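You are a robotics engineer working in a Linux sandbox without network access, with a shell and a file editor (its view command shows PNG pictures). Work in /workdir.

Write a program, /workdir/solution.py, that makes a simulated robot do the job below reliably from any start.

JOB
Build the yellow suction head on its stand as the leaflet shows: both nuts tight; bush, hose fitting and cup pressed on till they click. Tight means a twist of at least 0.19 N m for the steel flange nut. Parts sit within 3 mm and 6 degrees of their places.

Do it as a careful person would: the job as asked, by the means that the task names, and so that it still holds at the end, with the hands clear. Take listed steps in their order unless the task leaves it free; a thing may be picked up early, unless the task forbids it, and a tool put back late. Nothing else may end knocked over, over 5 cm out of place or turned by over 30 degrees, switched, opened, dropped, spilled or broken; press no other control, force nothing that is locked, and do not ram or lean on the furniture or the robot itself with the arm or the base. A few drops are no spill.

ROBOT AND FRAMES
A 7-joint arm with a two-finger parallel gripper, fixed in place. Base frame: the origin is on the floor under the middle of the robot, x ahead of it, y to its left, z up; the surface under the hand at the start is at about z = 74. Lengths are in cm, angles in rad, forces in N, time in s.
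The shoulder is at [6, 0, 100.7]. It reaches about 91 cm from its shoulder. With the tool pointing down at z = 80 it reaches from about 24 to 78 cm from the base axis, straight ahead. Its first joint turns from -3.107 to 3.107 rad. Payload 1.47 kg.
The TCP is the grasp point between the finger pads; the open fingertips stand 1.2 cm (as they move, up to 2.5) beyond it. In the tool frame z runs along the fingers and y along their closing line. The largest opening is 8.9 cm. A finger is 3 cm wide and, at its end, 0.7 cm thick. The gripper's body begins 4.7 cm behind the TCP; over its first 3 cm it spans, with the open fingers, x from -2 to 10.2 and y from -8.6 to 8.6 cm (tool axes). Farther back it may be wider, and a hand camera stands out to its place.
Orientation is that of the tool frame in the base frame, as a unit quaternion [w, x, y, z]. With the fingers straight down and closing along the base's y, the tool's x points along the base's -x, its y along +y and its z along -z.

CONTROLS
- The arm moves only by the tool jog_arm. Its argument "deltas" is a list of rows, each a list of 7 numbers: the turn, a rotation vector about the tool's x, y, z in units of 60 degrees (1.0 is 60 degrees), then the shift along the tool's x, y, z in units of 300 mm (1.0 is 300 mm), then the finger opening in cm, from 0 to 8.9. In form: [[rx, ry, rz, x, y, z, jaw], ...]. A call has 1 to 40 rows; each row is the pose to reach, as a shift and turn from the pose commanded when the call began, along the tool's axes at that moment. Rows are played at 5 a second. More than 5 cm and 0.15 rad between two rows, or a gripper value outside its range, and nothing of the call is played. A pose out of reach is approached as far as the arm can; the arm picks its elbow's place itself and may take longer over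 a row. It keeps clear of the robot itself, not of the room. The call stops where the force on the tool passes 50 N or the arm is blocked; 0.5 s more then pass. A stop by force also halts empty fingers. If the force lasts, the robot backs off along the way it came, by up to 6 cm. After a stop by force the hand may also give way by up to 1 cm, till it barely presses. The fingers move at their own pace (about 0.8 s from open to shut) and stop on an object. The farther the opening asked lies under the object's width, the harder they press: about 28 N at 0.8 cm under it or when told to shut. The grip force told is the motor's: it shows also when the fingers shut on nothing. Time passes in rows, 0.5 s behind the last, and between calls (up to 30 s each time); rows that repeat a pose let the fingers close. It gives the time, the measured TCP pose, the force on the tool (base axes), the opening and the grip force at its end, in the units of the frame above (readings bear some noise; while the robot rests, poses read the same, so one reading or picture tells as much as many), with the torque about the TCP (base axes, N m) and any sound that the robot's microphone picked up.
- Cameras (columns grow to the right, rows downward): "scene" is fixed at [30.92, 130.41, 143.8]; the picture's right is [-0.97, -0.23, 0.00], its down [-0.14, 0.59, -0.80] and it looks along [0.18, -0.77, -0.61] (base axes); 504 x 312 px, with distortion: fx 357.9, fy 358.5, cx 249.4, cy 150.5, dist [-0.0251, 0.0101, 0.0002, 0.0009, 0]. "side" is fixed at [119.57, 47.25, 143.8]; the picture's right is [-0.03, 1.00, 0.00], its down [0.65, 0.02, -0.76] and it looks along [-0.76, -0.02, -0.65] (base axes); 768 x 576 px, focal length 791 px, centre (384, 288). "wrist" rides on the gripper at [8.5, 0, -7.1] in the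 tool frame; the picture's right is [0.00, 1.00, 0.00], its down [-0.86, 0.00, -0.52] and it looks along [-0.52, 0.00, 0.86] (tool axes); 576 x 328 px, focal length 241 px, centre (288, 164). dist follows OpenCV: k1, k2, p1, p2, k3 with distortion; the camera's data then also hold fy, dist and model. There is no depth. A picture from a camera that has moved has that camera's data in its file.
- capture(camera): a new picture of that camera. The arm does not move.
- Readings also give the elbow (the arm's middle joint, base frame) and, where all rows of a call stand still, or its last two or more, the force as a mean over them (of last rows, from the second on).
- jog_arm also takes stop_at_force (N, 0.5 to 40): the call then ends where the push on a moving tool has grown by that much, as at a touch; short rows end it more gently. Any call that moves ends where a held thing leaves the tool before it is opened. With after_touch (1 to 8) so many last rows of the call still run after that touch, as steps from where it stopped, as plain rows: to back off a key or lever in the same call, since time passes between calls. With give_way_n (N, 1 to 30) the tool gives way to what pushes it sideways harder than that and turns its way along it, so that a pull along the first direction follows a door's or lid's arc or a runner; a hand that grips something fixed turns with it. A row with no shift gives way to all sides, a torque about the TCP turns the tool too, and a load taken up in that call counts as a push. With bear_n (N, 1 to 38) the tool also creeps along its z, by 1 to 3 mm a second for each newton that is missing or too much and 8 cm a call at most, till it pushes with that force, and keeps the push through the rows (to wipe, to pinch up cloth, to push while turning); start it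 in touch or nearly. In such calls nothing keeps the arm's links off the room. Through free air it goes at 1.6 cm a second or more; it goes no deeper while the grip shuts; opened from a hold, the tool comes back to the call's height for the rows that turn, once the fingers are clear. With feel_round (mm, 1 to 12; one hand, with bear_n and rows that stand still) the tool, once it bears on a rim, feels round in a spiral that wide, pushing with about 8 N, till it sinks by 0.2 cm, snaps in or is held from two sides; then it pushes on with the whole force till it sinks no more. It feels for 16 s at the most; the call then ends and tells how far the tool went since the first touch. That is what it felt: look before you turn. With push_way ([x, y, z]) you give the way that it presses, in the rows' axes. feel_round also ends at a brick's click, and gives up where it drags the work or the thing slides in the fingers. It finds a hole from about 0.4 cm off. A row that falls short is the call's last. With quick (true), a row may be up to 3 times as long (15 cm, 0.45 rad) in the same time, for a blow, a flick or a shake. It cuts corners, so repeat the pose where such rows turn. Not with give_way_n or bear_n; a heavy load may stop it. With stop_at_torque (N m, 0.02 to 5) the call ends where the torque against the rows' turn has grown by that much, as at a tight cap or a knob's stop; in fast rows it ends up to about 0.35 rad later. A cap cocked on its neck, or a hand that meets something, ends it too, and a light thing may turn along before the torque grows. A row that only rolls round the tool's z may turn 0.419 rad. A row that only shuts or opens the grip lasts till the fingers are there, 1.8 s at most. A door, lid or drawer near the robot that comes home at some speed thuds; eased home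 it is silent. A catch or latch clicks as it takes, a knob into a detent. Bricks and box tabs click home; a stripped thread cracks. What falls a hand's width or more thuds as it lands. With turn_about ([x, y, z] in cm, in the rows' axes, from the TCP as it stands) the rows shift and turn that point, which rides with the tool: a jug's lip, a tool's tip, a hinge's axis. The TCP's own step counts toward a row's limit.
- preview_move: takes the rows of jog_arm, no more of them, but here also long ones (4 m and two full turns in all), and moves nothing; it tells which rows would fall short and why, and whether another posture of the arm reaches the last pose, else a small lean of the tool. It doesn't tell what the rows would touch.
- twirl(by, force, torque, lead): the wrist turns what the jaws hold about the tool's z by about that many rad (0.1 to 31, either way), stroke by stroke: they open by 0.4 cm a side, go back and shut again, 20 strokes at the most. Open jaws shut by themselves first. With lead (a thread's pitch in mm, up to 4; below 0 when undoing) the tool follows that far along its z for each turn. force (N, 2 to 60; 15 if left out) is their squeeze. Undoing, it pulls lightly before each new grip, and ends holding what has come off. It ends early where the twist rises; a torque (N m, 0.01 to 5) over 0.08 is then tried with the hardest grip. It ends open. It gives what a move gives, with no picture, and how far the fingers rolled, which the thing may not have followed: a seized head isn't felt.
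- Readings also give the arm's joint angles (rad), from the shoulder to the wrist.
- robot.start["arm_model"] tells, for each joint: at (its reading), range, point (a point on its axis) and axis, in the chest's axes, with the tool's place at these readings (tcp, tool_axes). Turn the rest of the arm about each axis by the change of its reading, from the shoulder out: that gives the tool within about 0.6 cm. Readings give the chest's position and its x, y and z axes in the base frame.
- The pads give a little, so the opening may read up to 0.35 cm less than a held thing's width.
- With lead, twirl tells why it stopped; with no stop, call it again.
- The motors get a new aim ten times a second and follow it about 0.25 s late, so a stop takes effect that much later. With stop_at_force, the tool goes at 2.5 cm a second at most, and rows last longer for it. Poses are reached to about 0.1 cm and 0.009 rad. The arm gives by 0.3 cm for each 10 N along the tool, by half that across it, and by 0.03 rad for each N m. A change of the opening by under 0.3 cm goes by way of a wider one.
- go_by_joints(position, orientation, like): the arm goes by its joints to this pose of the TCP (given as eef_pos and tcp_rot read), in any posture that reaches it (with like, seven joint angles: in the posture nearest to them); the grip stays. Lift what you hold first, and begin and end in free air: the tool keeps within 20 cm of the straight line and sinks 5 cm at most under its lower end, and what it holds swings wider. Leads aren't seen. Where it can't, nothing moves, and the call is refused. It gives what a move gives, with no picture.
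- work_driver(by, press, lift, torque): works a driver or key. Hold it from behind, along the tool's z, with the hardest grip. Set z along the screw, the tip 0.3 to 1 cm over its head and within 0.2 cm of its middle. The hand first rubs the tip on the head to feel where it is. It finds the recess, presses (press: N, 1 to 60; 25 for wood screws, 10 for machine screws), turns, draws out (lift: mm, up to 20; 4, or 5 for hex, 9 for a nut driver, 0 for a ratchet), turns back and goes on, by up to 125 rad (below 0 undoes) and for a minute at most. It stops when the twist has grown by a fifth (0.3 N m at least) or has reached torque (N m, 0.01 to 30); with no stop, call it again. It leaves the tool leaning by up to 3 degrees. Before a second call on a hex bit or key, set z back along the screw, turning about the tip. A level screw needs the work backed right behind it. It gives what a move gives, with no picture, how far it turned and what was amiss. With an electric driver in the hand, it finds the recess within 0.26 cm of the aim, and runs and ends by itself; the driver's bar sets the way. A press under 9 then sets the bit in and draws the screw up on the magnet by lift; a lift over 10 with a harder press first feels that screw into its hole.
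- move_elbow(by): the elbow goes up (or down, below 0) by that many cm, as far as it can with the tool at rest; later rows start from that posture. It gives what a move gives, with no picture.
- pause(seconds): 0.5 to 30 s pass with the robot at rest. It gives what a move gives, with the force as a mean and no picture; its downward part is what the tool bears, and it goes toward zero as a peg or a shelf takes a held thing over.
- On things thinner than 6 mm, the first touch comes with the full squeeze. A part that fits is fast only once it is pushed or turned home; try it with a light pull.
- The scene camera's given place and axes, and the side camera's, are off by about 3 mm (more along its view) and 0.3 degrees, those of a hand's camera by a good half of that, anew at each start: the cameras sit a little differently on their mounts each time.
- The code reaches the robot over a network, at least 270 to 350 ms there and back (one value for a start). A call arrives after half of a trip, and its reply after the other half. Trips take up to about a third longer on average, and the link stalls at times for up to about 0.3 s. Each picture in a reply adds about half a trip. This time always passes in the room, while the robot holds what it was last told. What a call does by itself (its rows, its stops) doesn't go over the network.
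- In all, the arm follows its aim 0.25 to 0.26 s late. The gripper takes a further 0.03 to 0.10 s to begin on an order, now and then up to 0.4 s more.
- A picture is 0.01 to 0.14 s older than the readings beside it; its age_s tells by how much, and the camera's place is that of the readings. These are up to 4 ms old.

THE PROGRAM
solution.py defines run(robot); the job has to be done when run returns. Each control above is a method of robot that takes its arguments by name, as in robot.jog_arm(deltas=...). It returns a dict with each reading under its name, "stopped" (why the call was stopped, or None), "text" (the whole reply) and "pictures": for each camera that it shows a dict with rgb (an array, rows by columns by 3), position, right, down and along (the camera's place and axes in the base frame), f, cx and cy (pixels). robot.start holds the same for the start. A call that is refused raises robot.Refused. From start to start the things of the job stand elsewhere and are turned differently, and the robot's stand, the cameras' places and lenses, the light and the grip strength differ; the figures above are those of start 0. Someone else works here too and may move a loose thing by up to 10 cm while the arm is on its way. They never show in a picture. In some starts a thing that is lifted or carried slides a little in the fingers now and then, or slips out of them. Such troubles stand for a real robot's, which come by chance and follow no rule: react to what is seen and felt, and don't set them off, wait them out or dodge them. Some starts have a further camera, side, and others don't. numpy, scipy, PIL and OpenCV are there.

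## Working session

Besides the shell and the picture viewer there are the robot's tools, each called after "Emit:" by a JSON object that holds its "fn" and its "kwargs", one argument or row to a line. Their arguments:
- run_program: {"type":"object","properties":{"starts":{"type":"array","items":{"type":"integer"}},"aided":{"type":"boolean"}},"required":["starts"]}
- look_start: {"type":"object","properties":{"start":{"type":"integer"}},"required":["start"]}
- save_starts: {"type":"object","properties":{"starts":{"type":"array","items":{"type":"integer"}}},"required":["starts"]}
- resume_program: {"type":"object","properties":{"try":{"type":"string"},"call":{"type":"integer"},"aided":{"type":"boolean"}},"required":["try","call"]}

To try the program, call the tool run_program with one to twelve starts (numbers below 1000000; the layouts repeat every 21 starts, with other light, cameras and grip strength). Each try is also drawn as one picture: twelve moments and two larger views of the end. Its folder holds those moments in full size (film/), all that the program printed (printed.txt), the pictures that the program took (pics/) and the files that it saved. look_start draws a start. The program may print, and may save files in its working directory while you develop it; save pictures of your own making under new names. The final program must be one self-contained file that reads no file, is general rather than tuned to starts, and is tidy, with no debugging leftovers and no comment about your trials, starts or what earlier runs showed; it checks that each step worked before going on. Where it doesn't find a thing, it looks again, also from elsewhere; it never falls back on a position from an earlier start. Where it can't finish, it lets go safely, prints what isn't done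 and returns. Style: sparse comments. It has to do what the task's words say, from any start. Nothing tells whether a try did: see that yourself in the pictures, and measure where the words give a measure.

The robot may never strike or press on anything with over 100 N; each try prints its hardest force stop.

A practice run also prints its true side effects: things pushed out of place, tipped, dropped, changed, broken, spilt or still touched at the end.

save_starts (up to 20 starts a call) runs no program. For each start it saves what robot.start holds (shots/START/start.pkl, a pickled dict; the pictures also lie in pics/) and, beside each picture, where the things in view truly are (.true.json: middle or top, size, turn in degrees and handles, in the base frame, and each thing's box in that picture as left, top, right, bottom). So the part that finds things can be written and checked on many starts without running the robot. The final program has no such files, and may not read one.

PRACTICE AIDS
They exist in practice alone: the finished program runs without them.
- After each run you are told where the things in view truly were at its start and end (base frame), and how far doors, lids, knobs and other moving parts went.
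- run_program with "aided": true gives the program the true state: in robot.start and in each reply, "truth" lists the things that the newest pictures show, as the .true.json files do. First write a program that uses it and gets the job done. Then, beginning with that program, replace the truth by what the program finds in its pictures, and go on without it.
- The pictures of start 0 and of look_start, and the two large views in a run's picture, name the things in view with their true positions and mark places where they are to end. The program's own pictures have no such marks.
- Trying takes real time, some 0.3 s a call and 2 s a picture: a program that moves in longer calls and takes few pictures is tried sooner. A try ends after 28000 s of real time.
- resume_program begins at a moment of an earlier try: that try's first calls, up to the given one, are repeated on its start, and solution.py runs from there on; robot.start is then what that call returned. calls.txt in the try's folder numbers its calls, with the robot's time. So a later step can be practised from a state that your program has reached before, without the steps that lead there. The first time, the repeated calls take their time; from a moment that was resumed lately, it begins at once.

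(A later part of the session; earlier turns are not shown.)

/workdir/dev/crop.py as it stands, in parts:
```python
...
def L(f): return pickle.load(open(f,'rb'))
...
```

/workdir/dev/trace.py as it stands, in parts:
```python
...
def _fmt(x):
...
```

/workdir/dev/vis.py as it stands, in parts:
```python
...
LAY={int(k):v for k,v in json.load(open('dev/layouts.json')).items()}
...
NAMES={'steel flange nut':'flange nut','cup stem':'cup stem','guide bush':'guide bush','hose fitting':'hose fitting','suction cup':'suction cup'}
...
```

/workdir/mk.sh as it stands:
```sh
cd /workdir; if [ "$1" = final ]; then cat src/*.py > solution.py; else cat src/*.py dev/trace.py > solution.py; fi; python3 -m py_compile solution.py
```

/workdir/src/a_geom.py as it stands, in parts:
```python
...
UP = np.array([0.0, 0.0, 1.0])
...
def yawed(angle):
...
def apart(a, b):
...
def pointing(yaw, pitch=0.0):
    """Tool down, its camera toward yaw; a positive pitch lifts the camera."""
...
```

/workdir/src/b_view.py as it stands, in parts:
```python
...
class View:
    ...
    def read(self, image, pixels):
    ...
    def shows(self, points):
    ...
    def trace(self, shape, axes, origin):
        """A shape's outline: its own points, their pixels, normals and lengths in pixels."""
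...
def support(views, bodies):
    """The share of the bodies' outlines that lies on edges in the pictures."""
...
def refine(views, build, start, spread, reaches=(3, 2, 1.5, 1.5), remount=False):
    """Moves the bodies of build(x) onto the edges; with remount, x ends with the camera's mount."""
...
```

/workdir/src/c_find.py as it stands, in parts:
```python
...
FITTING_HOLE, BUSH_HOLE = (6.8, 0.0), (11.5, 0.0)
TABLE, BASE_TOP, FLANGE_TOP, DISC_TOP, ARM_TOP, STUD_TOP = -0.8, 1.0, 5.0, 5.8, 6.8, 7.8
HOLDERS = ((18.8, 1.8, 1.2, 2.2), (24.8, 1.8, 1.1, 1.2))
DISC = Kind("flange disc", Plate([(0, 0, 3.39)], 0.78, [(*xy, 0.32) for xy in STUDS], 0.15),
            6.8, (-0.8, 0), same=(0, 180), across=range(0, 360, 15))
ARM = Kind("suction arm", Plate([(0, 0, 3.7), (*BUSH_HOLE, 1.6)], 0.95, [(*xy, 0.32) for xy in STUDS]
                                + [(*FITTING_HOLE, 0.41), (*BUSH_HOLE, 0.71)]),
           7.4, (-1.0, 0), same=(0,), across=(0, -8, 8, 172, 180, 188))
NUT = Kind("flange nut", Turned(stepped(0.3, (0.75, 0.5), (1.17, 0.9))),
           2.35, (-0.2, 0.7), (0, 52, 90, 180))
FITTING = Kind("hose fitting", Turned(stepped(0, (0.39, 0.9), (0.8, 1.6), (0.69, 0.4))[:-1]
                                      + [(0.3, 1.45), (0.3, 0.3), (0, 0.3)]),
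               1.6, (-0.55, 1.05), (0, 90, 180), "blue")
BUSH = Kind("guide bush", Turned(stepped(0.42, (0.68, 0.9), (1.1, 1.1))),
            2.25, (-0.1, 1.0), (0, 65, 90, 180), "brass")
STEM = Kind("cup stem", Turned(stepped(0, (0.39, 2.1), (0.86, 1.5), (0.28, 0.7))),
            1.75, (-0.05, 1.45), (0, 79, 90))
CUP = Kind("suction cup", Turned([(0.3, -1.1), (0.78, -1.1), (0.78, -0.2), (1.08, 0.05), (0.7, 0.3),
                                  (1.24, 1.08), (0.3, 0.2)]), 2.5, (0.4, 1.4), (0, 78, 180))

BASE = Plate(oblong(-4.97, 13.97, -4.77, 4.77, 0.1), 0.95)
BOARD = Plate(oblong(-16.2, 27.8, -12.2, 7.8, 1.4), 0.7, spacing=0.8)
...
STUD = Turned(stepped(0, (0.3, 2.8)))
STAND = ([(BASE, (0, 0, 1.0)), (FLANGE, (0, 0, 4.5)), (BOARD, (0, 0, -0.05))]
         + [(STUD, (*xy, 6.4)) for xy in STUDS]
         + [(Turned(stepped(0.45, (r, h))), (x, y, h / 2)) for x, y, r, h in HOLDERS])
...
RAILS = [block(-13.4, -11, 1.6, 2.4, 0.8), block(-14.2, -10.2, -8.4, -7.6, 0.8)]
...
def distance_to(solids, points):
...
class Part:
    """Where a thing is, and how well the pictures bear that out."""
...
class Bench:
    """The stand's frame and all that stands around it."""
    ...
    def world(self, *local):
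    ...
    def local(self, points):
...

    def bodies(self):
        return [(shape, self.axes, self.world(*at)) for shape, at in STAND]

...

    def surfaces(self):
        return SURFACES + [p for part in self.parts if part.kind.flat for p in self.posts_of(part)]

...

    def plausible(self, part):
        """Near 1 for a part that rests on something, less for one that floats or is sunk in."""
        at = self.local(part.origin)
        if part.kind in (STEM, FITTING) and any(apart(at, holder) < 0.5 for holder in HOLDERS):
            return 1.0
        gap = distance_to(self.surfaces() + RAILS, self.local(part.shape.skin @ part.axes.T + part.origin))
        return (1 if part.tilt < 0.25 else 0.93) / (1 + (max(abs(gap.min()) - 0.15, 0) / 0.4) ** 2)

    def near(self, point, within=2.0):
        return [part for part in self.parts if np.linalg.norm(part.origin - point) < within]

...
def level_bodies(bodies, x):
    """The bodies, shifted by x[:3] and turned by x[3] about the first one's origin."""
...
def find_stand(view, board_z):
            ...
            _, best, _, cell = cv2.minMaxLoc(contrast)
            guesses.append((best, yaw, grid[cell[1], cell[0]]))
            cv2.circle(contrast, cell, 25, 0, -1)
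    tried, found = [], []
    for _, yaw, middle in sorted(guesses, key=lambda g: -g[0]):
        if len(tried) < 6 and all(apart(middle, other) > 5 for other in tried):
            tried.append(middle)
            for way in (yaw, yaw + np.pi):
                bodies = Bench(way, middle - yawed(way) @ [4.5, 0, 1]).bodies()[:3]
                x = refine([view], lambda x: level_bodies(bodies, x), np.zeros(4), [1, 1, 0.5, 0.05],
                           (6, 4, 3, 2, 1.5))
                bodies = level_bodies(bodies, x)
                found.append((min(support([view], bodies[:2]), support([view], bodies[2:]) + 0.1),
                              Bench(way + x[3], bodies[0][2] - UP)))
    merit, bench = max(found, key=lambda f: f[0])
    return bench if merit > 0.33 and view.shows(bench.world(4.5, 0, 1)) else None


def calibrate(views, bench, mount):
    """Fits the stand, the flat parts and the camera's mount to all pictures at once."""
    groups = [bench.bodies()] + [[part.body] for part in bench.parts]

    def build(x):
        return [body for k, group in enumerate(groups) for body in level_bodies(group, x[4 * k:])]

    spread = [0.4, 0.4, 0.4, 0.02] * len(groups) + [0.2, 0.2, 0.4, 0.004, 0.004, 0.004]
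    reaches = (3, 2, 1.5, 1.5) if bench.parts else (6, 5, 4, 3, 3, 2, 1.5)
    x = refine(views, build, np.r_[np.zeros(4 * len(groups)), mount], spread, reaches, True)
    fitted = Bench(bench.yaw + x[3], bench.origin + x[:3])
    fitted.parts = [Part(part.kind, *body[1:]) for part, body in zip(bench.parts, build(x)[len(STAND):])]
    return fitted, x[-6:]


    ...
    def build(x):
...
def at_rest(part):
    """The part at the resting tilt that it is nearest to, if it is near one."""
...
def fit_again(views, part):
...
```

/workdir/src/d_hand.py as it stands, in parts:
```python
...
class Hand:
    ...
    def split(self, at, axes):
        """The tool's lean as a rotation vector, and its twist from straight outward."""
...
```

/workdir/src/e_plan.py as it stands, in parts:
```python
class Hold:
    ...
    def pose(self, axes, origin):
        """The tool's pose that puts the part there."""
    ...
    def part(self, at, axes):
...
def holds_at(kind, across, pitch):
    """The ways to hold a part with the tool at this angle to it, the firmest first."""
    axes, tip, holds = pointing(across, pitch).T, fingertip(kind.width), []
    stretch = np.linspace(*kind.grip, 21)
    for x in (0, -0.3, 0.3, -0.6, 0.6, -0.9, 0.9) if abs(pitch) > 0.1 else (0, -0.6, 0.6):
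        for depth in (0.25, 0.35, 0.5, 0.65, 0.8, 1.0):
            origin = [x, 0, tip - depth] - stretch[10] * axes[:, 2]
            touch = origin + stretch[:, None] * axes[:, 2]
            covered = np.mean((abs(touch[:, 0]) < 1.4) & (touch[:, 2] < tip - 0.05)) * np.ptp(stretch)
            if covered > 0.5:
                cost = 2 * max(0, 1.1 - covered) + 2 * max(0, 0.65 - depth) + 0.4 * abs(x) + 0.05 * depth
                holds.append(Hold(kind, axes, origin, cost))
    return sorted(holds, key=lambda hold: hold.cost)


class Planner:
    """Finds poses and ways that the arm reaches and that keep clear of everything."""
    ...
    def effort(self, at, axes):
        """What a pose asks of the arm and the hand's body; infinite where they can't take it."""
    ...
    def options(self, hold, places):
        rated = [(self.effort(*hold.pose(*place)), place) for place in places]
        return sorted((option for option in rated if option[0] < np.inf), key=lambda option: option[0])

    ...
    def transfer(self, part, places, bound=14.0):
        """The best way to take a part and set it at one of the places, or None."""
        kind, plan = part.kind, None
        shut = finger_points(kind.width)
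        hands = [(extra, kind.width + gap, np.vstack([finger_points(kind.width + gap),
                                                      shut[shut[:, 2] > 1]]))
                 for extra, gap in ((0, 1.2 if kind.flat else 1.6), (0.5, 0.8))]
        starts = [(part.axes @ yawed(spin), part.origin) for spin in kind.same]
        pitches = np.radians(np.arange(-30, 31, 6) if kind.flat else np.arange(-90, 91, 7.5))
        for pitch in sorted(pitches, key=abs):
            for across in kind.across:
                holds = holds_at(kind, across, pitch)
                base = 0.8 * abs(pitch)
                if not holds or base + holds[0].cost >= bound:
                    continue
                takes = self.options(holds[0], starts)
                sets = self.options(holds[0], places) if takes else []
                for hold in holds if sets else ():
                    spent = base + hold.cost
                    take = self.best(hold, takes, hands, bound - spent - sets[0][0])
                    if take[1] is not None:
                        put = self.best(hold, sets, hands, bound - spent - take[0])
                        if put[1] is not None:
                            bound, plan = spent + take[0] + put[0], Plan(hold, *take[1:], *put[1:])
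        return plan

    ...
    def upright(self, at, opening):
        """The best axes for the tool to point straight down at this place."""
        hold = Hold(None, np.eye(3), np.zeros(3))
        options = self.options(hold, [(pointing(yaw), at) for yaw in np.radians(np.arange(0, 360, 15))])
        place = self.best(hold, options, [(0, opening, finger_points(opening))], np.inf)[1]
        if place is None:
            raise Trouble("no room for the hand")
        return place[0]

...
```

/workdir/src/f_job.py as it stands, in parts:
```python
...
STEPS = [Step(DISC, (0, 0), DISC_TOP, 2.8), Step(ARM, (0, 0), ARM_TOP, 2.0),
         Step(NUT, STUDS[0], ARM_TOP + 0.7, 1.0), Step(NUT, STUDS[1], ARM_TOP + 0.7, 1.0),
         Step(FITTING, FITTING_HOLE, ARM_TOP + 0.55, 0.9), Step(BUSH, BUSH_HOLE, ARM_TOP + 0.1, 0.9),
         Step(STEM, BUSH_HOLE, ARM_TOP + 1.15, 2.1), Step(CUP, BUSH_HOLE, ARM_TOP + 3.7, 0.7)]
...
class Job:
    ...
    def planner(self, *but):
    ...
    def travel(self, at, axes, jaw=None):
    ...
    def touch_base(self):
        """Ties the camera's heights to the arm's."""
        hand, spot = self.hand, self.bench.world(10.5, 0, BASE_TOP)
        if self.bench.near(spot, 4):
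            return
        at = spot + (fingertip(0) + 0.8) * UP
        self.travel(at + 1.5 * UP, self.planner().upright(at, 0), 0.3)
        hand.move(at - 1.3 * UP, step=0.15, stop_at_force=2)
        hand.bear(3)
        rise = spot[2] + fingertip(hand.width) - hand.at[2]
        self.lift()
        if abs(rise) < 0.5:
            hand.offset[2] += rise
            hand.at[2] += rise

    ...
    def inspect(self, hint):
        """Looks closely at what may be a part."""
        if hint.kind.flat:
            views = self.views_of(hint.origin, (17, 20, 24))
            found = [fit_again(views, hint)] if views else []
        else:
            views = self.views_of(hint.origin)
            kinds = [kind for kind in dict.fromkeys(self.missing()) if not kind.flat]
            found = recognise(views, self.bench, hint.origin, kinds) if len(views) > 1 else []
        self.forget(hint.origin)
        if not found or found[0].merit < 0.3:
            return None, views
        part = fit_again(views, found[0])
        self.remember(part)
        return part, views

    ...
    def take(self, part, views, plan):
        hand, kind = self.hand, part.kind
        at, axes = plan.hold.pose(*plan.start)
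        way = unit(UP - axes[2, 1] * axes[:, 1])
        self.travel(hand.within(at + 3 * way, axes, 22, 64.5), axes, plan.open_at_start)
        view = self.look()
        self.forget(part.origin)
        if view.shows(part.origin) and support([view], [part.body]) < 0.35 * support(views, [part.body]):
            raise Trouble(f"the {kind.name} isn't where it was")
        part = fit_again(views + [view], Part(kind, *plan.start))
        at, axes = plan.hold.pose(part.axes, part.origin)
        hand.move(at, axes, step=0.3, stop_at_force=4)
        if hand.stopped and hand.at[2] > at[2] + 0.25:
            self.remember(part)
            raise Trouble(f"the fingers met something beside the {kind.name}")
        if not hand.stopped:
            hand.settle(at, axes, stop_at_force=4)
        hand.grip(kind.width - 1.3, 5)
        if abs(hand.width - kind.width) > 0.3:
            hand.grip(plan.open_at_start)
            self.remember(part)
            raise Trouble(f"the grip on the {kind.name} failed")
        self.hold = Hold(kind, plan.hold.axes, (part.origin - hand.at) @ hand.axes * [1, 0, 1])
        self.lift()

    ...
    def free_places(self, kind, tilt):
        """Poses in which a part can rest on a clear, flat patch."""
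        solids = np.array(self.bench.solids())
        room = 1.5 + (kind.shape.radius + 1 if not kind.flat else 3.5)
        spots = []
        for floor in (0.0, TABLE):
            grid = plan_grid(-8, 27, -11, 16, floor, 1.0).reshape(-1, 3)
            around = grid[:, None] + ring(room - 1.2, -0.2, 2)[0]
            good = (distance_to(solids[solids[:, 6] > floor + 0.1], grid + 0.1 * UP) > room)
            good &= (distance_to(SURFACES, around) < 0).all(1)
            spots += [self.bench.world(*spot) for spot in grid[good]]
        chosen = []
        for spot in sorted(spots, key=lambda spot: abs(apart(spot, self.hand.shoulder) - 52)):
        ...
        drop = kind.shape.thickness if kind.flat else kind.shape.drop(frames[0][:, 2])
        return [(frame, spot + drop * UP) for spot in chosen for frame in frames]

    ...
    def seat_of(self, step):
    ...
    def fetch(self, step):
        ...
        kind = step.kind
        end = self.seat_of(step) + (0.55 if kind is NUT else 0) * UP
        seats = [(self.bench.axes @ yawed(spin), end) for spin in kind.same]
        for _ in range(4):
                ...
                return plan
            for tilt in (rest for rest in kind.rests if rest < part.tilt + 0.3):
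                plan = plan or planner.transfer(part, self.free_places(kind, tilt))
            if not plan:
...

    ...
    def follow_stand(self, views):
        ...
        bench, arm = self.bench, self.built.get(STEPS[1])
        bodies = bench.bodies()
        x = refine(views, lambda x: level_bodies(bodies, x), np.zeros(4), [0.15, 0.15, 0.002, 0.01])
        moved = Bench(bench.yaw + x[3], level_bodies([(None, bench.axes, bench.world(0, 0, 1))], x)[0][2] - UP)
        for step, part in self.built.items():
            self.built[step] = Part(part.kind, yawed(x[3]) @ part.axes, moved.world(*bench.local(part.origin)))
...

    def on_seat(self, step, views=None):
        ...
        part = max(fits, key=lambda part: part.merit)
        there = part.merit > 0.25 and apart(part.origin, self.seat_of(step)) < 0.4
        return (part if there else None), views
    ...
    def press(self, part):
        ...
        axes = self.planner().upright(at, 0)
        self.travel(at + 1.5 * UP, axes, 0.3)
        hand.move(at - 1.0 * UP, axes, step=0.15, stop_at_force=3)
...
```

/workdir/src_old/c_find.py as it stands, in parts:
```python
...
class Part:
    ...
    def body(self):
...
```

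```bash
cd /workdir; python3 - <<'E'
import re
def sub(f,*pairs):
    s=open(f).read()
    for a,b in pairs:
        assert a in s,(f,a)
        s=s.replace(a,b)
    open(f,'w').write(s)
open('dev/ed.py','w').write('''def sub(f,*pairs):
    s=open('/workdir/'+f).read()
    for a,b in pairs:
        assert a in s,(f,a)
        s=s.replace(a,b)
    open('/workdir/'+f,'w').write(s)
def cut(f,a,b,new):
    s=open('/workdir/'+f).read(); i=s.index(a); j=s.index(b,i+1) if b else len(s)
    open('/workdir/'+f,'w').write(s[:i]+new+s[j:])
''')
exec(open('dev/ed.py').read())
sub('src/c_find.py',("= -0.8, 1.0, 5.0","= -0.8, 1.2, 5.0"),("4.77, 0.1), 0.95)","4.77, 0.1), 1.1)"),("(BASE, (0, 0, 1.0))","(BASE, (0, 0, 1.15))"),
('''    def bodies(self):''','''    def shifted(self, x):
        return Bench(self.yaw + x[3], self.origin + x[:3])

    def bodies(self):'''),
('''                bodies = Bench(way, middle - yawed(way) @ [4.5, 0, 1]).bodies()[:3]
                x = refine([view], lambda x: level_bodies(bodies, x), np.zeros(4), [1, 1, 0.5, 0.05],
                           (6, 4, 3, 2, 1.5))
                bodies = level_bodies(bodies, x)
                found.append((min(support([view], bodies[:2]), support([view], bodies[2:]) + 0.1),
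                              Bench(way + x[3], bodies[0][2] - UP)))
''','''                guess = Bench(way, middle - yawed(way) @ [4.5, 0, 1])
                bench = guess.shifted(refine([view], lambda x: guess.shifted(x).bodies()[:3], np.zeros(4),
                                             [1, 1, 0.5, 0.05], (6, 4, 3, 2, 1.5)))
                stand, board = support([view], bench.bodies()[:2]), support([view], bench.bodies()[2:3])
                found.append((min(stand, board + 0.1), bench))
'''),
("    fitted = Bench(bench.yaw + x[3], bench.origin + x[:3])\n","    fitted = bench.shifted(x)\n"),
("    fitted.parts = [Part(part.kind, *body[1:]) for part, body in zip(bench.parts, build(x)[len(STAND):])]",
 "    fitted.parts = [Part(part.kind, *body[1:], part.merit)\n                    for part, body in zip(bench.parts, build(x)[len(STAND):])]"),
('''    def near(self, point''','''    def grounded(self, part):
        """The part at the height of the surface that it rests on, if that is about where it shows."""
        gap = distance_to(self.surfaces() + RAILS, self.local(part.shape.skin @ part.axes.T + part.origin))
        return Part(part.kind, part.axes, part.origin - (abs(gap.min()) < 0.22) * gap.min() * UP, part.merit)

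    def near(self, point'''),
("if part.kind.flat for p in","if part.kind.flat and part is not but for p in"),
("def surfaces(self):","def surfaces(self, but=None):"),
)
E
grep -n "surfaces(" src/*.py
```

```text
src/c_find.py:132:    def surfaces(self, but=None):
src/c_find.py:144:        gap = distance_to(self.surfaces() + RAILS, self.local(part.shape.skin @ part.axes.T + part.origin))
src/c_find.py:149:        gap = distance_to(self.surfaces() + RAILS, self.local(part.shape.skin @ part.axes.T + part.origin))
src/c_find.py:347:    at, surfaces = bench.local(spot), bench.surfaces()
```

```bash
cd /workdir; python3 - <<'E'
exec(open('dev/ed.py').read())
sub('src/c_find.py',("if part.kind.flat and part is not but for p in","if part.kind.flat for p in"),("def surfaces(self, but=None):","def surfaces(self):"))
cut('src/c_find.py','    def plausible(','    def near(self','''    def gap_under(self, part):
        skin = self.local(part.shape.skin @ part.axes.T + part.origin)
        return float(distance_to(self.surfaces() + RAILS, skin).min())

    def plausible(self, part):
        """Near 1 for a part that rests on something, less for one that floats or is sunk in."""
        at = self.local(part.origin)
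        if part.kind in (STEM, FITTING) and any(apart(at, holder) < 0.5 for holder in HOLDERS):
            return 1.0
        off = max(abs(self.gap_under(part)) - 0.15, 0)
        return (1 if part.tilt < 0.25 else 0.93) / (1 + (off / 0.4) ** 2)

    def grounded(self, part):
        """The part at the height of what it rests on, if that is about where it shows."""
        gap = self.gap_under(part)
        return Part(part.kind, part.axes, part.origin - (abs(gap) < 0.22) * gap * UP, part.merit)

''')
sub('src/e_plan.py',("(0.25, 0.35, 0.5, 0.65, 0.8, 1.0)","(0.15, 0.25, 0.35, 0.5, 0.65, 0.8, 1.0)"),("covered > 0.5:","covered > 0.45:"))
sub('src/f_job.py',("part = fit_again(views, found[0])","part = self.bench.grounded(fit_again(views, found[0]))"),
("part = fit_again(views + [view], Part(kind, *plan.start))","part = self.bench.grounded(fit_again(views + [view], Part(kind, *plan.start)))"),
("upright(at, 0), 0.3)","upright(at, 0), 0)"),("self.travel(at + 1.5 * UP, axes, 0.3)","self.travel(at + 1.5 * UP, axes, 0)"),
("there = part.merit > 0.25 and","there = part.merit > (0.45 if step.kind.flat else 0.25) and"),
('''        bodies = bench.bodies()
        x = refine(views, lambda x: level_bodies(bodies, x), np.zeros(4), [0.15, 0.15, 0.002, 0.01])
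        moved = Bench(bench.yaw + x[3], level_bodies([(None, bench.axes, bench.world(0, 0, 1))], x)[0][2] - UP)
''','''        x = refine(views, lambda x: bench.shifted(x).bodies(), np.zeros(4), [0.15, 0.15, 0.002, 0.01])
        moved = bench.shifted(x)
'''))
E
cat > dev/pl.py <<'E'
exec(open('dev/vis.py').read()); exec(open('src/f_job.py').read()); exec(open('dev/trace.py').read())
KN={k.name:k for k in (NUT,FITTING,BUSH,STEM,CUP,DISC,ARM)}
class Rb:
    Refused=Trouble
for s in map(int,sys.argv[1:]):
    r=Rb(); r.start=L(f'shots/{s}/start.pkl'); j=Job(r)
    yaw,o,m,ps=L(f'dev/cal{s}.pkl'); b=j.bench=Bench(yaw,o); plates=[b.grounded(Part(k,*p)) for k,p in zip((DISC,ARM),ps)]
    op=[Part(KN[n],a,o_,m_) for n,a,o_,m_ in L(f'dev/op{s}.pkl')]; loose=[]
    for t in LAY[s]:
        if t['name'] in NAMES:
            g=[p for p in op if p.kind.name==NAMES[t['name']] and np.linalg.norm(p.origin-t['centre'])<1.2]
            if g and all(np.linalg.norm(g[0].origin-q.origin)>1 for q in loose): loose.append(b.grounded(at_rest(g[0])))
    b.parts=plates+loose; print('START',s)
    for st in STEPS:
        p=[q for q in b.parts if q.kind is st.kind and q not in j.built.values()][0]
        end=j.seat_of(st)+(0.55 if st.kind is NUT else 0)*UP
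        t0=time.time(); pl=j.planner(p); plan=Planner.transfer.__closure__[0].cell_contents(pl,p,[(b.axes@yawed(a),end) for a in st.kind.same]); txt=_fmt(plan)
        if not plan:
            for tilt in [x for x in st.kind.rests if x<p.tilt+.3]:
                plan=plan or Planner.transfer.__closure__[0].cell_contents(pl,p,j.free_places(st.kind,tilt))
            txt='STAGE '+_fmt(plan)
        if not plan or p.tilt>.1 or 'rho0' not in txt or s==1: print(' ',st.kind.name[-4:],b.local(p.origin).round(1),f"t{np.degrees(p.tilt):.0f}",txt.split(' end')[0],f"{time.time()-t0:.0f}s",flush=True)
        b.parts.remove(p); j.built[st]=Part(st.kind,b.axes,j.seat_of(st)); b.parts.append(j.built[st])
E
export OMP_NUM_THREADS=1; (python3 dev/pl.py 0 1 5 6 8 9 > /tmp/e1 2>&1 &  python3 dev/pl.py 12 14 16 18 19 20 > /tmp/e2 2>&1; wait); cat /tmp/e1 /tmp/e2
```

```text
START 0
   arm [-12.   -7.2   1.8] t0 <plan rho18 o[1.05 0.   0.93] take lean18 tw-8 8.6 put lean18 tw-86 8.6 1s
   nut [9.3 9.1 0.4] t90 STAGE <plan rho90 o[-1.15  0.    1.87] take lean0 tw5 4.0 put lean38 tw92 4.0 1s
  ting [16.5 10.9  0.7] t0 <plan rho8 o[-0.63  0.    2.53] take lean8 tw-4 3.2 put lean8 tw79 3.2 3s
   cup [23.9 12.8  0.3] t0 <plan rho15 o[-0.23  0.    2.74] take lean15 tw1 4.1 put lean15 tw-7 4.1 0s
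START 1
  disc [23.3 -7.2  0.8] t0 <plan rho0 o[0.   0.   1.38] take lean0 tw17 8.0 put lean0 tw-17 8.0 7s
   arm [-12.   -7.2   1.8] t0 <plan rho18 o[1.05 0.   0.93] take lean18 tw-8 8.6 put lean18 tw-86 8.6 1s
   nut [ 9.7 -8.3  0.7] t0 <plan rho0 o[0.   0.   2.12] take lean0 tw8 4.0 put lean0 tw-3 4.0 0s
   nut [ 9.7  9.9 -0.1] t0 <plan rho0 o[0.   0.   2.12] take lean0 tw6 4.0 put lean0 tw-2 4.0 0s
  ting [17.3  5.1  1.5] t0 <plan rho0 o[0.   0.   2.43] take lean0 tw13 3.2 put lean0 tw4 3.2 2s
  bush [26.  12.7  0.2] t0 <plan rho15 o[-0.12  0.    2.71] take lean15 tw3 3.9 put lean15 tw84 3.9 4s
  stem [22.2  4.5  2.1] t0 <plan rho0 o[0.   0.   2.73] take lean0 tw2 3.4 put lean0 tw-6 3.4 2s
   cup [-1.4 12.5  0.3] t0 <plan rho8 o[-0.12  0.    2.76] take lean7 tw-3 4.1 put lean8 tw-6 4.1 0s
START 5
   arm [-12.   -7.2   1.7] t0 <plan rho18 o[1.05 0.   0.93] take lean18 tw-9 8.6 put lean18 tw-86 8.6 1s
START 6
   arm [-12.   -7.2   1.7] t0 <plan rho18 o[1.05 0.   0.93] take lean18 tw-20 8.6 put lean18 tw-96 8.6 1s
   nut [5.3 9.7 0.4] t90 <plan rho90 o[-0.85  0.    1.87] take lean0 tw-3 4.0 put lean90 tw-60 4.0 0s
   cup [22.6  0.2  1.1] t0 <plan rho8 o[-0.12  0.    2.76] take lean8 tw-65 4.1 put lean8 tw-1 4.1 0s
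START 8
   arm [-12.   -7.2   1.8] t0 <plan rho18 o[1.05 0.   0.93] take lean18 tw-25 8.6 put lean18 tw-101 8.6 1s
   nut [0.9 8.7 0.2] t52 <plan rho53 o[-1.1   0.    2.03] take lean5 tw-18 4.0 put lean53 tw102 4.0 0s
  bush [ 1.  -7.6  1. ] t0 <plan rho8 o[-0.06  0.    2.72] take lean8 tw-5 3.9 put lean8 tw84 3.9 5s
START 9
   arm [-12.   -7.2   1.7] t0 <plan rho18 o[1.05 0.   0.93] take lean18 tw-9 8.6 put lean18 tw-86 8.6 1s
   nut [  1.8 -12.8   0.3] t52 <plan rho45 o[1.08 0.   2.2 ] take lean8 tw3 4.0 put lean45 tw-47 4.0 1s
   nut [16.9  4.3  0.7] t0 <plan rho8 o[0.63 0.   2.12] take lean7 tw-92 4.0 put lean8 tw-2 4.0 2s
   cup [17.8 -0.8  1.1] t0 <plan rho8 o[0.72 0.   2.76] take lean7 tw-29 4.1 put lean8 tw-6 4.1 0s
START 12
   arm [-12.   -7.2   1.8] t0 <plan rho18 o[1.05 0.   0.93] take lean18 tw-25 8.6 put lean18 tw-101 8.6 1s
  ting [-0.3 10.4 -0. ] t90 <plan rho90 o[-1.15  0.    2.38] take lean0 tw4 3.2 put lean90 tw-27 2.4 1s
  bush [21.1  1.1  1. ] t0 <plan rho8 o[0.24 0.   2.72] take lean8 tw79 3.9 put lean8 tw84 3.9 7s
START 14
   arm [-12.   -7.2   1.8] t0 <plan rho18 o[1.05 0.   0.93] take lean18 tw-8 8.6 put lean18 tw-86 8.6 1s
   nut [10.7  8.5  0.2] t52 <plan rho53 o[-1.1   0.    2.03] take lean1 tw7 4.0 put lean53 tw88 4.0 0s
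START 16
   arm [-12.   -7.2   1.8] t0 <plan rho18 o[1.05 0.   0.93] take lean18 tw-17 8.6 put lean18 tw-95 8.6 1s
   nut [17.1  8.5  0.3] t56 <plan rho60 o[-1.12  0.    2.  ] take lean8 tw5 4.0 put lean60 tw95 4.0 1s
  stem [21.9 12.7  1.4] t0 <plan rho8 o[-0.09  0.    2.87] take lean8 tw7 3.4 put lean8 tw-1 3.4 2s
START 18
   arm [-12.   -7.2   1.8] t0 <plan rho18 o[1.05 0.   0.93] take lean18 tw-15 8.6 put lean18 tw-91 8.6 1s
   nut [-1.2  8.9  0.4] t90 STAGE <plan rho90 o[-1.15  0.    1.87] take lean0 tw-12 4.0 put lean38 tw89 4.0 1s
  bush [24.4 11.1  0.2] t180 STAGE  1s
START 19
   arm [-12.   -7.2   1.8] t0 <plan rho18 o[1.05 0.   0.93] take lean18 tw-15 8.6 put lean18 tw-91 8.6 1s
   nut [ -3.7 -12.9   0.2] t52 <plan rho45 o[1.08 0.   2.05] take lean7 tw-15 4.0 put lean45 tw-53 4.0 1s
START 20
   arm [-12.   -7.2   1.8] t0 <plan rho18 o[1.05 0.   0.93] take lean18 tw-26 8.6 put lean18 tw-104 8.6 1s
  bush [12.4 12.2  0.2] t180 STAGE  1s
  stem [-4.1 12.1  1.3] t0 <plan rho15 o[-0.48  0.    2.86] take lean15 tw-5 3.4 put lean15 tw4 3.4 1s
   cup [0.6 9.2 0.3] t0 <plan rho8 o[-0.42  0.    2.76] take lean7 tw-18 4.1 put lean8 tw4 4.1 0s
```

```bash
cd /workdir; python3 - <<'E'
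exec(open('dev/ed.py').read())
sub('src/e_plan.py',
("        rated = [(self.effort(*hold.pose(*place)), place) for place in places]\n",
 "        \"\"\"The places (axes, origin, extra cost) that the arm can take a part to, the easiest first.\"\"\"\n        rated = [(self.effort(*hold.pose(axes, origin)) + extra, (axes, origin))\n                 for axes, origin, extra in places]\n"),
("(part.axes @ yawed(spin), part.origin) for","(part.axes @ yawed(spin), part.origin, 0) for"),
("np.arange(-90, 91, 7.5))","np.arange(-172.5, 181, 7.5))"),
("base = 0.8 * abs(pitch)","base = 0.5 * abs(pitch) + 0.3 * (pitch != 0)"),
("[(pointing(yaw), at) for yaw","[(pointing(yaw), at, 0) for yaw"))
sub('src/f_job.py',
("[(self.bench.axes @ yawed(spin), end) for","[(self.bench.axes @ yawed(spin), end, 0) for"),
("        return [(frame, spot + drop * UP) for spot in chosen for frame in frames]",
 "        return [(frame, spot + (drop + air) * UP, 6 * air) for spot in chosen for frame in frames\n                for air in ((0, 0.3, 0.6) if tilt > 1.2 else (0,))]"),
("            for tilt in (rest for rest in kind.rests if rest < part.tilt + 0.3):\n","            for tilt in (rest for rest in kind.rests if rest < part.tilt + 0.3):\n"),
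)
s=open('dev/pl.py').read().replace("(b.axes@yawed(a),end)","(b.axes@yawed(a),end,0)").replace("txt.split(' end')[0]","txt").replace("if not plan or p.tilt>.1 or 'rho0' not in txt or s==1","if not plan or p.tilt>.1")
open('dev/pl.py','w').write(s)
E
export OMP_NUM_THREADS=1; (python3 dev/pl.py 18 > /tmp/e1 2>&1 &  python3 dev/pl.py 20 > /tmp/e2 2>&1; wait); cat /tmp/e1 /tmp/e2; sh mk.sh
```

```text
START 18
   nut [-1.2  8.9  0.4] t90 STAGE <plan rho90 o[-1.15  0.    1.87] take lean0 tw-12 4.0 put lean38 tw89 4.0 end[20.   -4.    1.05]> 1s
  bush [24.4 11.1  0.2] t180 STAGE <plan rho180 o[-0.    0.    1.73] take lean0 tw-1 3.9 put lean0 tw3 3.9 end[24. -5.  1.]> 7s
START 20
  bush [12.4 12.2  0.2] t180 STAGE <plan rho172 o[-0.66  0.    1.93] take lean8 tw-143 3.9 put lean83 tw-30 3.9 end[10.  -9.   1.4]> 3s
```

Emit:
{"fn": "run_program", "kwargs": {
  "starts": [7],
  "aided": true
}}

```text
start 7: the program ran to its end; ended at 1152 s after 332 calls; force stops 0; side effects: none; picture: runs/014_start7/film.png
truly, at the start (base frame, cm): flange disc middle [43.5, 29.4, 75.2], turned -35.0 degrees; suction arm middle [21.8, 57.6, 76.1], turned 45.0 degrees; cup stem middle [49.1, 42.0, 76.9], turned 102.0 degrees; steel flange nut middle [23.5, 46.8, 75.5], turned -45.0 degrees; steel flange nut middle [27.7, 42.6, 75.5], turned -45.0 degrees; guide bush middle [48.2, 35.2, 75.8], turned -97.0 degrees; hose fitting middle [53.5, 44.9, 75.4], turned 124.0 degrees; suction cup middle [31.9, 38.3, 75.9], turned -45.0 degrees; riser block middle [50.3, 21.7, 75.4], turned -43.0 degrees; jig plate middle [65.3, 15.7, 77.1], turned -45.0 degrees; card jig board middle [65.0, 14.9, 75.1], turned -45.0 degrees; brass clamp nut middle [70.6, 0.6,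 75.5], turned -45.0 degrees; end stop middle [74.6, 4.6, 75.8], turned -50.0 degrees; toe clamp middle [79.2, 8.5, 75.9], turned -45.0 degrees
truly, at the end (base frame, cm): flange disc middle [32.1, 50.8, 80.2], turned -45.0 degrees; suction arm middle [35.5, 47.5, 81.1], turned -45.0 degrees; cup stem middle [40.3, 42.7, 82.7], turned 102.0 degrees; steel flange nut middle [30.3, 49.1, 82.3], turned -52.0 degrees; steel flange nut middle [33.9, 52.6, 82.3], turned -37.0 degrees; guide bush middle [40.3, 42.7, 81.7], turned 55.0 degrees; hose fitting middle [36.9, 46.0, 82.1], turned 139.0 degrees; suction cup middle [40.3, 42.7, 85.2], turned -90.0 degrees; flange stand middle [35.3, 47.7, 78.7], turned -45.0 degrees; suction head board middle [34.7, 45.2, 75.5], turned -45.0 degrees; grey spacer middle [56.8, 54.5, 74.8], turned -45.0 degrees; riser block middle [50.3, 21.7, 75.4], turned -43.0 degrees; metal card middle [62.0, 53.8, 74.3], turned -45.0 degrees; grey spacer middle [61.0, 58.7, 74.8], turned -45.0 degrees
0.05 -0.   -0.07] a1.4 m0 0.20 cpu0
    [258] jog_a {'stop_at_force': 3} at[12.05 -0.24 10.62] F[ 0.2 -0.5  1. ] w2.28 stopped in row 8: toucho
    [259] jog_a {'bear_n': 6, 'feel_round': 4} at[11.88 -0.17  9.6 ] F[-0.05 -0.16  4.93] w2.28 the tool went since the first touch: [-0.1, 0.16, -1.02] | heard: snap | stopped in row 4: it sank and bears again, or is held from two sides; the commanded pose is now the measured o
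  [267 1008s] on_seat [<bush [11.57 -0.03  6.89] t1 m0.60 e[-0.05 -0.11 -0.15] tt0> [v74 v75 v76]] off[ 0.01  0.02 -0.01] o[32.08 50.78 74.66] cpu0
guide bush: done
     rec [('stem', 0.41, 0), (' cup', 0.11, 2)]
  [273 1022s] inspect <stem [18.26  5.72  2.17] t1 m0.45 e[-0.05 -0.07 -0.07] tt0> -> [<stem [18.28  5.7   2.15] t0 m0.41 e[-0.05 -0.1  -0.09] tt0> [v77 v78 v79]] cpu1
  [273 1022s] transfer <plan rho0 o[0.   0.   2.73] take lean0 tw1 3.4 put lean0 tw-6 3.4 end[11.57 -0.05  7.95]> cpu2
  [282 1041s] take w1.78 o[-0.05 -0.    2.68] q[ 0.58  0.61  0.23  1.63 -0.16  0.93  0.09] cpu0
  [284 1044s] fit_held v81 <stem [11.55 -0.1  11.62] t0 m0.22 e[-0.11 -0.05 -0.23] tt0> d[-0. -0.  0.] a0.4 m0 0.24 cpu0
    [290] jog_a {'stop_at_force': 3} at[11.52  0.   10.59] F[0.8 0.  1.2] w1.78 stopped in row 29: touch
  [298 1077s] on_seat [<stem [11.55 -0.07  7.89] t1 m0.39 e[ 0.02 -0.14 -0.15] tt0> [v82 v83 v84]] off[-0.04 -0.03 -0.06] o[32.09 50.76 74.66] cpu0
cup stem: done
     rec [(' cup', 0.49, 1)]
  [304 1091s] inspect < cup [ 8.74 -8.99  1.07] t0 m0.54 e[-0.07 -0.07 -0.17] tt0> -> [< cup [ 8.74 -8.96  1.1 ] t0 m0.48 e[-0.05 -0.05 -0.14] tt0> [v85 v86 v87]] cpu1
  [304 1091s] transfer <plan rho0 o[0.   0.   2.77] take lean0 tw34 4.1 put lean0 tw-6 4.1 end[11.55 -0.02 10.5 ]> cpu0
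  [313 1111s] take w2.41 o[-0.04 -0.    2.77] q[ 0.5   0.24  0.48  2.26 -0.17  0.67 -0.47] cpu0
  [315 1114s] fit_held v89 < cup [11.56  0.04 12.92] t1 m0.46 e[ 0.   -0.07 -0.13] tt0> d[-0.03  0.   -0.05] a0.6 m0 0.29 cpu0
    [321] jog_a {'stop_at_force': 3} at[11.54  0.03 13.83] F[0.3 0.  0.1] w2.41 stopped in row 8: toucho
    [322] jog_a {'bear_n': 6, 'feel_round': 4} at[11.53  0.02 13.16] F[-0.5  -0.56  2.98] w2.41 the tool went since the first touch: [0.0, -0.02, -0.07] | heard: snap | stopped in row 4: it sank and bears again, or is held from two sides; the commanded pose is now the measured o
  [330 1145s] on_seat [< cup [11.57 -0.01 10.44] t3 m0.49 e[-0.03 -0.11 -0.11] tt0> [v90 v91 v92]] off[ 0.02 -0.   -0.06] o[32.09 50.77 74.66] cpu0
suction cup: done
```

```bash
cd /workdir
sed -i "s/ex=' | '.join(ex).replace(.*/ex=' | '.join(ex).split('; the commanded')[0].replace('the force on the tool changed by as much as was asked','touch').replace('the tool went since the first touch','went').replace('stopped in row','row')/" dev/trace.py
head -62 runs/014_start7/printed.txt | sed 's/; the commanded.*//; s/stopped in row//' | cut -c1-200
```

```text
  [48 115s] take_stock <disc [23.31 -7.19  0.81] t0 m0.73 e[-0.03 -0.15 -0.14] tt0> < arm [-12.02  -7.23   1.76] t0 m0.68 e[-0.01 -0.08 -0.18] tt0> <ting [19.4  10.91  0.67] t0 m0.73 e[ 0.01 -0.09 -0.
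    [50] jog_a {'stop_at_force': 2} at[10.56  0.03  3.77] F[ 0.1 -0.9  1.1] w0.0  17: touch
    [51] jog_a {'bear_n': 3} at[10.56  0.03  3.76] F[ 0.24 -0.39  2.66] w0.0 
  [52 160s] touch_base [ 0.    0.   -0.11] cpu0
  [58 176s] inspect <disc [23.31 -7.19  0.81] t0 m0.73 e[-0.03 -0.15 -0.14] tt0> -> [<disc [23.31 -7.17  0.78] t0 m0.76 e[-0.01 -0.14 -0.16] tt0> [v23 v24 v25]] cpu0
  [58 176s] transfer <plan rho0 o[0.   0.   1.38] take lean0 tw17 8.0 put lean0 tw-18 8.0 end[0.  0.  5.8]> cpu7
  [67 200s] take w6.79 o[-0.02 -0.    1.45] q[ 1.08  0.31 -0.42  2.21  0.22  0.66 -0.45] cpu0
  [69 204s] fit_held v27 <disc [ 0.   -0.02 10.17] t1 m0.45 e[-0.04 -0.11 -0.07] tt1> d[-0.   -0.   -0.05] a0.6 m0 0.39 cpu0
    [73] jog_a {'stop_at_force': 3} at[-0.01  0.03  7.28] F[-0.2 -1.   0.8] w6.79  36: touch
  [81 236s] on_seat [<disc [ 0.03 -0.02  5.82] t0 m0.55 e[-0.02 -0.12 -0.12] tt0> [v28 v29 v30]] off[ 0.01 -0.04  0.02] o[32.07 50.81 74.66] cpu0
flange disc: done
  [87 252s] inspect < arm [-12.02  -7.21   1.76] t0 m0.68 e[-0.01 -0.08 -0.18] tt0> -> [< arm [-12.02  -7.2    1.79] t0 m0.75 e[-0.   -0.07 -0.15] tt0> [v31 v32 v33]] cpu0
  [87 252s] transfer <plan rho18 o[1.05 0.   0.93] take lean18 tw-25 8.6 put lean18 tw-101 8.6 end[0.  0.  6.8]> cpu1
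  [96 272s] take w7.41 o[ 1.04 -0.    0.91] q[ 1.58  0.37 -0.22  2.21 -0.21  0.3   0.66] cpu0
  [98 278s] fit_held v35 < arm [-0.09 -0.05 10.3 ] t3 m0.45 e[-0.21  0.09 -0.03] tt0> d[-0.13  0.    0.07] a2.6 m0 0.37 cpu0
    [102] jog_a {'stop_at_force': 3} at[-1.24 -0.09  9.31] F[ 0.3  0.3 -0.6] w7.41  7: toucho
    [103] jog_a {'bear_n': 6, 'feel_round': 4} at[-1.41 -0.1   7.33] F[-0.19 -0.26  2.96] w7.41 the tool went since the first touch: [-0.12, 0.15, -2.0] |  4: it sank and bears again, or is held from 
  [111 307s] on_seat [< arm [0.12 0.02 6.89] t2 m0.66 e[-0.04 -0.16 -0.12] tt2> [v36 v37 v38]] off[ 0.1  -0.07  0.09] o[32.06 50.83 74.66] cpu1
suction arm: done
     rec [(' nut', 0.58, 2), (' cup', 0.28, 4), ('bush', 0.11, 2)]
  [117 324s] inspect < nut [-3.17 -9.01  0.71] t2 m0.62 e[-0.05 -0.09 -0.13] tt0> -> [< nut [-3.15 -9.    0.7 ] t0 m0.58 e[-0.03 -0.1  -0.14] tt0> [v39 v40 v41]] cpu2
  [117 324s] transfer <plan rho0 o[0.   0.   2.12] take lean0 tw-24 4.0 put lean0 tw-4 4.0 end[ 0.   -2.5   8.05]> cpu0
  [123 339s] take w2.4 o[-0.02 -0.    2.15] q[ 1.3   0.33 -0.09  2.12  0.04  0.69  0.4 ] cpu0
  [125 342s] fit_held v43 < nut [ 0.02 -2.54 10.13] t2 m0.66 e[-0.02 -0.07 -0.11] tt0> d[-0.07  0.   -0.04] a2.5 m0 0.46 cpu0
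    [131] jog_a {'stop_at_force': 3} at[-0.02 -2.48 10.25] F[ 0.5 -0.6  0.4] w2.4  10: touch
  [139 371s] on_seat [< nut [ 0.03 -2.49  8.14] t1 m0.55 e[ 0.01 -0.07 -0.11] tt0> [v44 v45 v46]] off[ 0.03 -0.01  0.64] o[32.05 50.81 74.66] cpu1
    [147] twirl {'by': 18, 'force': 20, 'torque': 0.3, 'lead': 1.0} at[-0.05 -2.41 10.51] F[-0.04  0.11  0.12] w3.68 fingers rolled: 17.994
    [148] twirl {'by': 18, 'force': 20, 'torque': 0.3, 'lead': 1.0} at[ 0.03 -2.46 10.23] F[ 0.02 -0.09 -0.11] w3.61 fingers rolled: 16.581
    [149] twirl {'by': 18, 'force': 20, 'torque': 0.3, 'lead': 1.0} at[ 0.01 -2.39 10.11] F[-0.06 -0.04 -0.12] w3.65 fingers rolled: 4.992 | stopped: the twist at the wrist rose to the torque asked fo
  [157 570s] on_seat [< nut [-0.02 -2.5   7.55] t2 m0.52 e[ 0.02 -0.11 -0.1 ] tt0> [v47 v48 v49]] off[-0.01  0.01  0.05] o[32.1  50.75 74.66] cpu1
flange nut: done
     rec [(' nut', 0.5, 4), (' cup', 0.27, 2), ('bush', 0.1, 4)]
  [163 583s] inspect < nut [ 2.8  -9.04  0.66] t7 m0.60 e[-0.   -0.23 -0.19] tt0> -> [< nut [ 2.76 -8.96  0.7 ] t0 m0.50 e[ 0.03 -0.15 -0.14] tt0> [v50 v51 v52]] cpu2
  [163 583s] transfer <plan rho0 o[0.   0.   2.12] take lean0 tw-33 4.0 put lean0 tw-2 4.0 end[0.   2.5  8.05]> cpu0
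  [172 602s] take w2.29 o[-0.01  0.    2.17] q[ 0.74  0.29  0.36  2.2  -0.16  0.67  0.69] cpu0
  [174 605s] fit_held v54 < nut [ 0.01  2.45 10.1 ] t0 m0.60 e[-0.07 -0.03 -0.14] tt1> d[-0.01 -0.   -0.09] a0.6 m0 0.27 cpu0
    [180] jog_a {'stop_at_force': 3} at[-0.07  2.57 10.25] F[-0.1  3.1 -1.3] w2.29  10: touch
  [188 634s] on_seat [< nut [-0.02  2.55  8.08] t2 m0.56 e[-0.04 -0.12 -0.16] tt0> [v55 v56 v57]] off[0.02 0.05 0.58] o[32.07 50.76 74.66] cpu1
    [196] twirl {'by': 18, 'force': 20, 'torque': 0.3, 'lead': 1.0} at[-0.02  2.61 10.18] F[-0.06  0.03 -0.17] w3.52 fingers rolled: 17.994
    [197] twirl {'by': 18, 'force': 20, 'torque': 0.3, 'lead': 1.0} at[-0.02  2.65  9.99] F[-0.05 -0.13  0.06] w3.52 fingers rolled: 17.994
    [198] twirl {'by': 18, 'force': 20, 'torque': 0.3, 'lead': 1.0} at[-0.11  2.65  9.99] F[ 0.03  0.13 -0.08] w3.52 fingers rolled: 7.557 | stopped: the twist at the wrist rose to the torque asked fo
  [206 859s] on_seat [< nut [0.03 2.47 7.55] t2 m0.52 e[-0.04 -0.09 -0.09] tt0> [v58 v59 v60]] off[-0.   -0.04  0.05] o[32.09 50.78 74.66] cpu0
flange nut: done
     rec [('ting', 0.67, 0), (' cup', 0.11, 75), ('bush', 0.09, 179)]
  [212 875s] inspect <ting [19.35 10.94  0.67] t0 m0.73 e[ 0.01 -0.09 -0.07] tt0> -> [<ting [19.34 10.94  0.65] t0 m0.67 e[-0.   -0.08 -0.09] tt0> [v61 v62 v63]] cpu2
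  [212 875s] transfer <plan rho0 o[0.   0.   2.53] take lean0 tw2 3.2 put lean0 tw4 3.2 end[6.86 0.01 7.35]> cpu3
  [219 895s] take w1.57 o[0.02 0.   2.54] q[ 0.74  0.8   0.02  1.34 -0.02  1.   -0.02] cpu0
  [221 899s] fit_held v65 <ting [ 6.82 -0.01  9.95] t2 m0.39 e[-0.1  -0.06 -0.09] tt0> d[-0.    0.    0.01] a1.8 m0 0.41 cpu0
    [227] jog_a {'stop_at_force': 3} at[ 6.81 -0.    9.89] F[-0.1  0.7 -2.2] w1.57 heard: snap |  16: touch
  [235 927s] on_seat [<ting [6.83 0.02 7.39] t0 m0.71 e[ 0.04 -0.06 -0.05] tt0> [v66 v67 v68]] off[ 0.   -0.    0.04] o[32.09 50.76 74.66] cpu0
hose fitting: done
     rec [('bush', 0.68, 2), (' cup', 0.13, 5), ('stem', 0.05, 92)]
  [241 942s] inspect <bush [22.48  0.3   0.95] t2 m0.64 e[ 0.   -0.12 -0.19] tt0> -> [<bush [22.47  0.33  1.  ] t0 m0.68 e[ 0.02 -0.1  -0.14] tt0> [v69 v70 v71]] cpu1
  [241 942s] transfer <plan rho0 o[0.6  0.   2.83] take lean0 tw-85 3.9 put lean0 tw54 3.9 end[11.53 -0.    6.9 ]> cpu7
  [250 968s] take w2.28 o[ 0.55 -0.    2.85] q[ 0.82  0.45 -0.12  1.9   0.07  0.8   1.43] cpu0
  [252 975s] fit_held v73 <bush [11.65 -0.02  9.49] t2 m0.58 e[ 0.01  0.01 -0.06] tt1> d[-0.05 -0.   -0.07] a1.4 m0 0.20 cpu0
    [258] jog_a {'stop_at_force': 3} at[12.05 -0.24 10.62] F[ 0.2 -0.5  1. ] w2.28  8: toucho
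    [259] jog_a {'bear_n': 6, 'feel_round': 4} at[11.88 -0.17  9.6 ] F[-0.05 -0.16  4.93] w2.28 the tool went since the first touch: [-0.1, 0.16, -1.02] | heard: snap |  4: it sank and bears again, or
  [267 1008s] on_seat [<bush [11.57 -0.03  6.89] t1 m0.60 e[-0.05 -0.11 -0.15] tt0> [v74 v75 v76]] off[ 0.01  0.02 -0.01] o[32.08 50.78 74.66] cpu0
guide bush: done
     rec [('stem', 0.41, 0), (' cup', 0.11, 2)]
  [273 1022s] inspect <stem [18.26  5.72  2.17] t1 m0.45 e[-0.05 -0.07 -0.07] tt0> -> [<stem [18.28  5.7   2.15] t0 m0.41 e[-0.05 -0.1  -0.09] tt0> [v77 v78 v79]] cpu1
```

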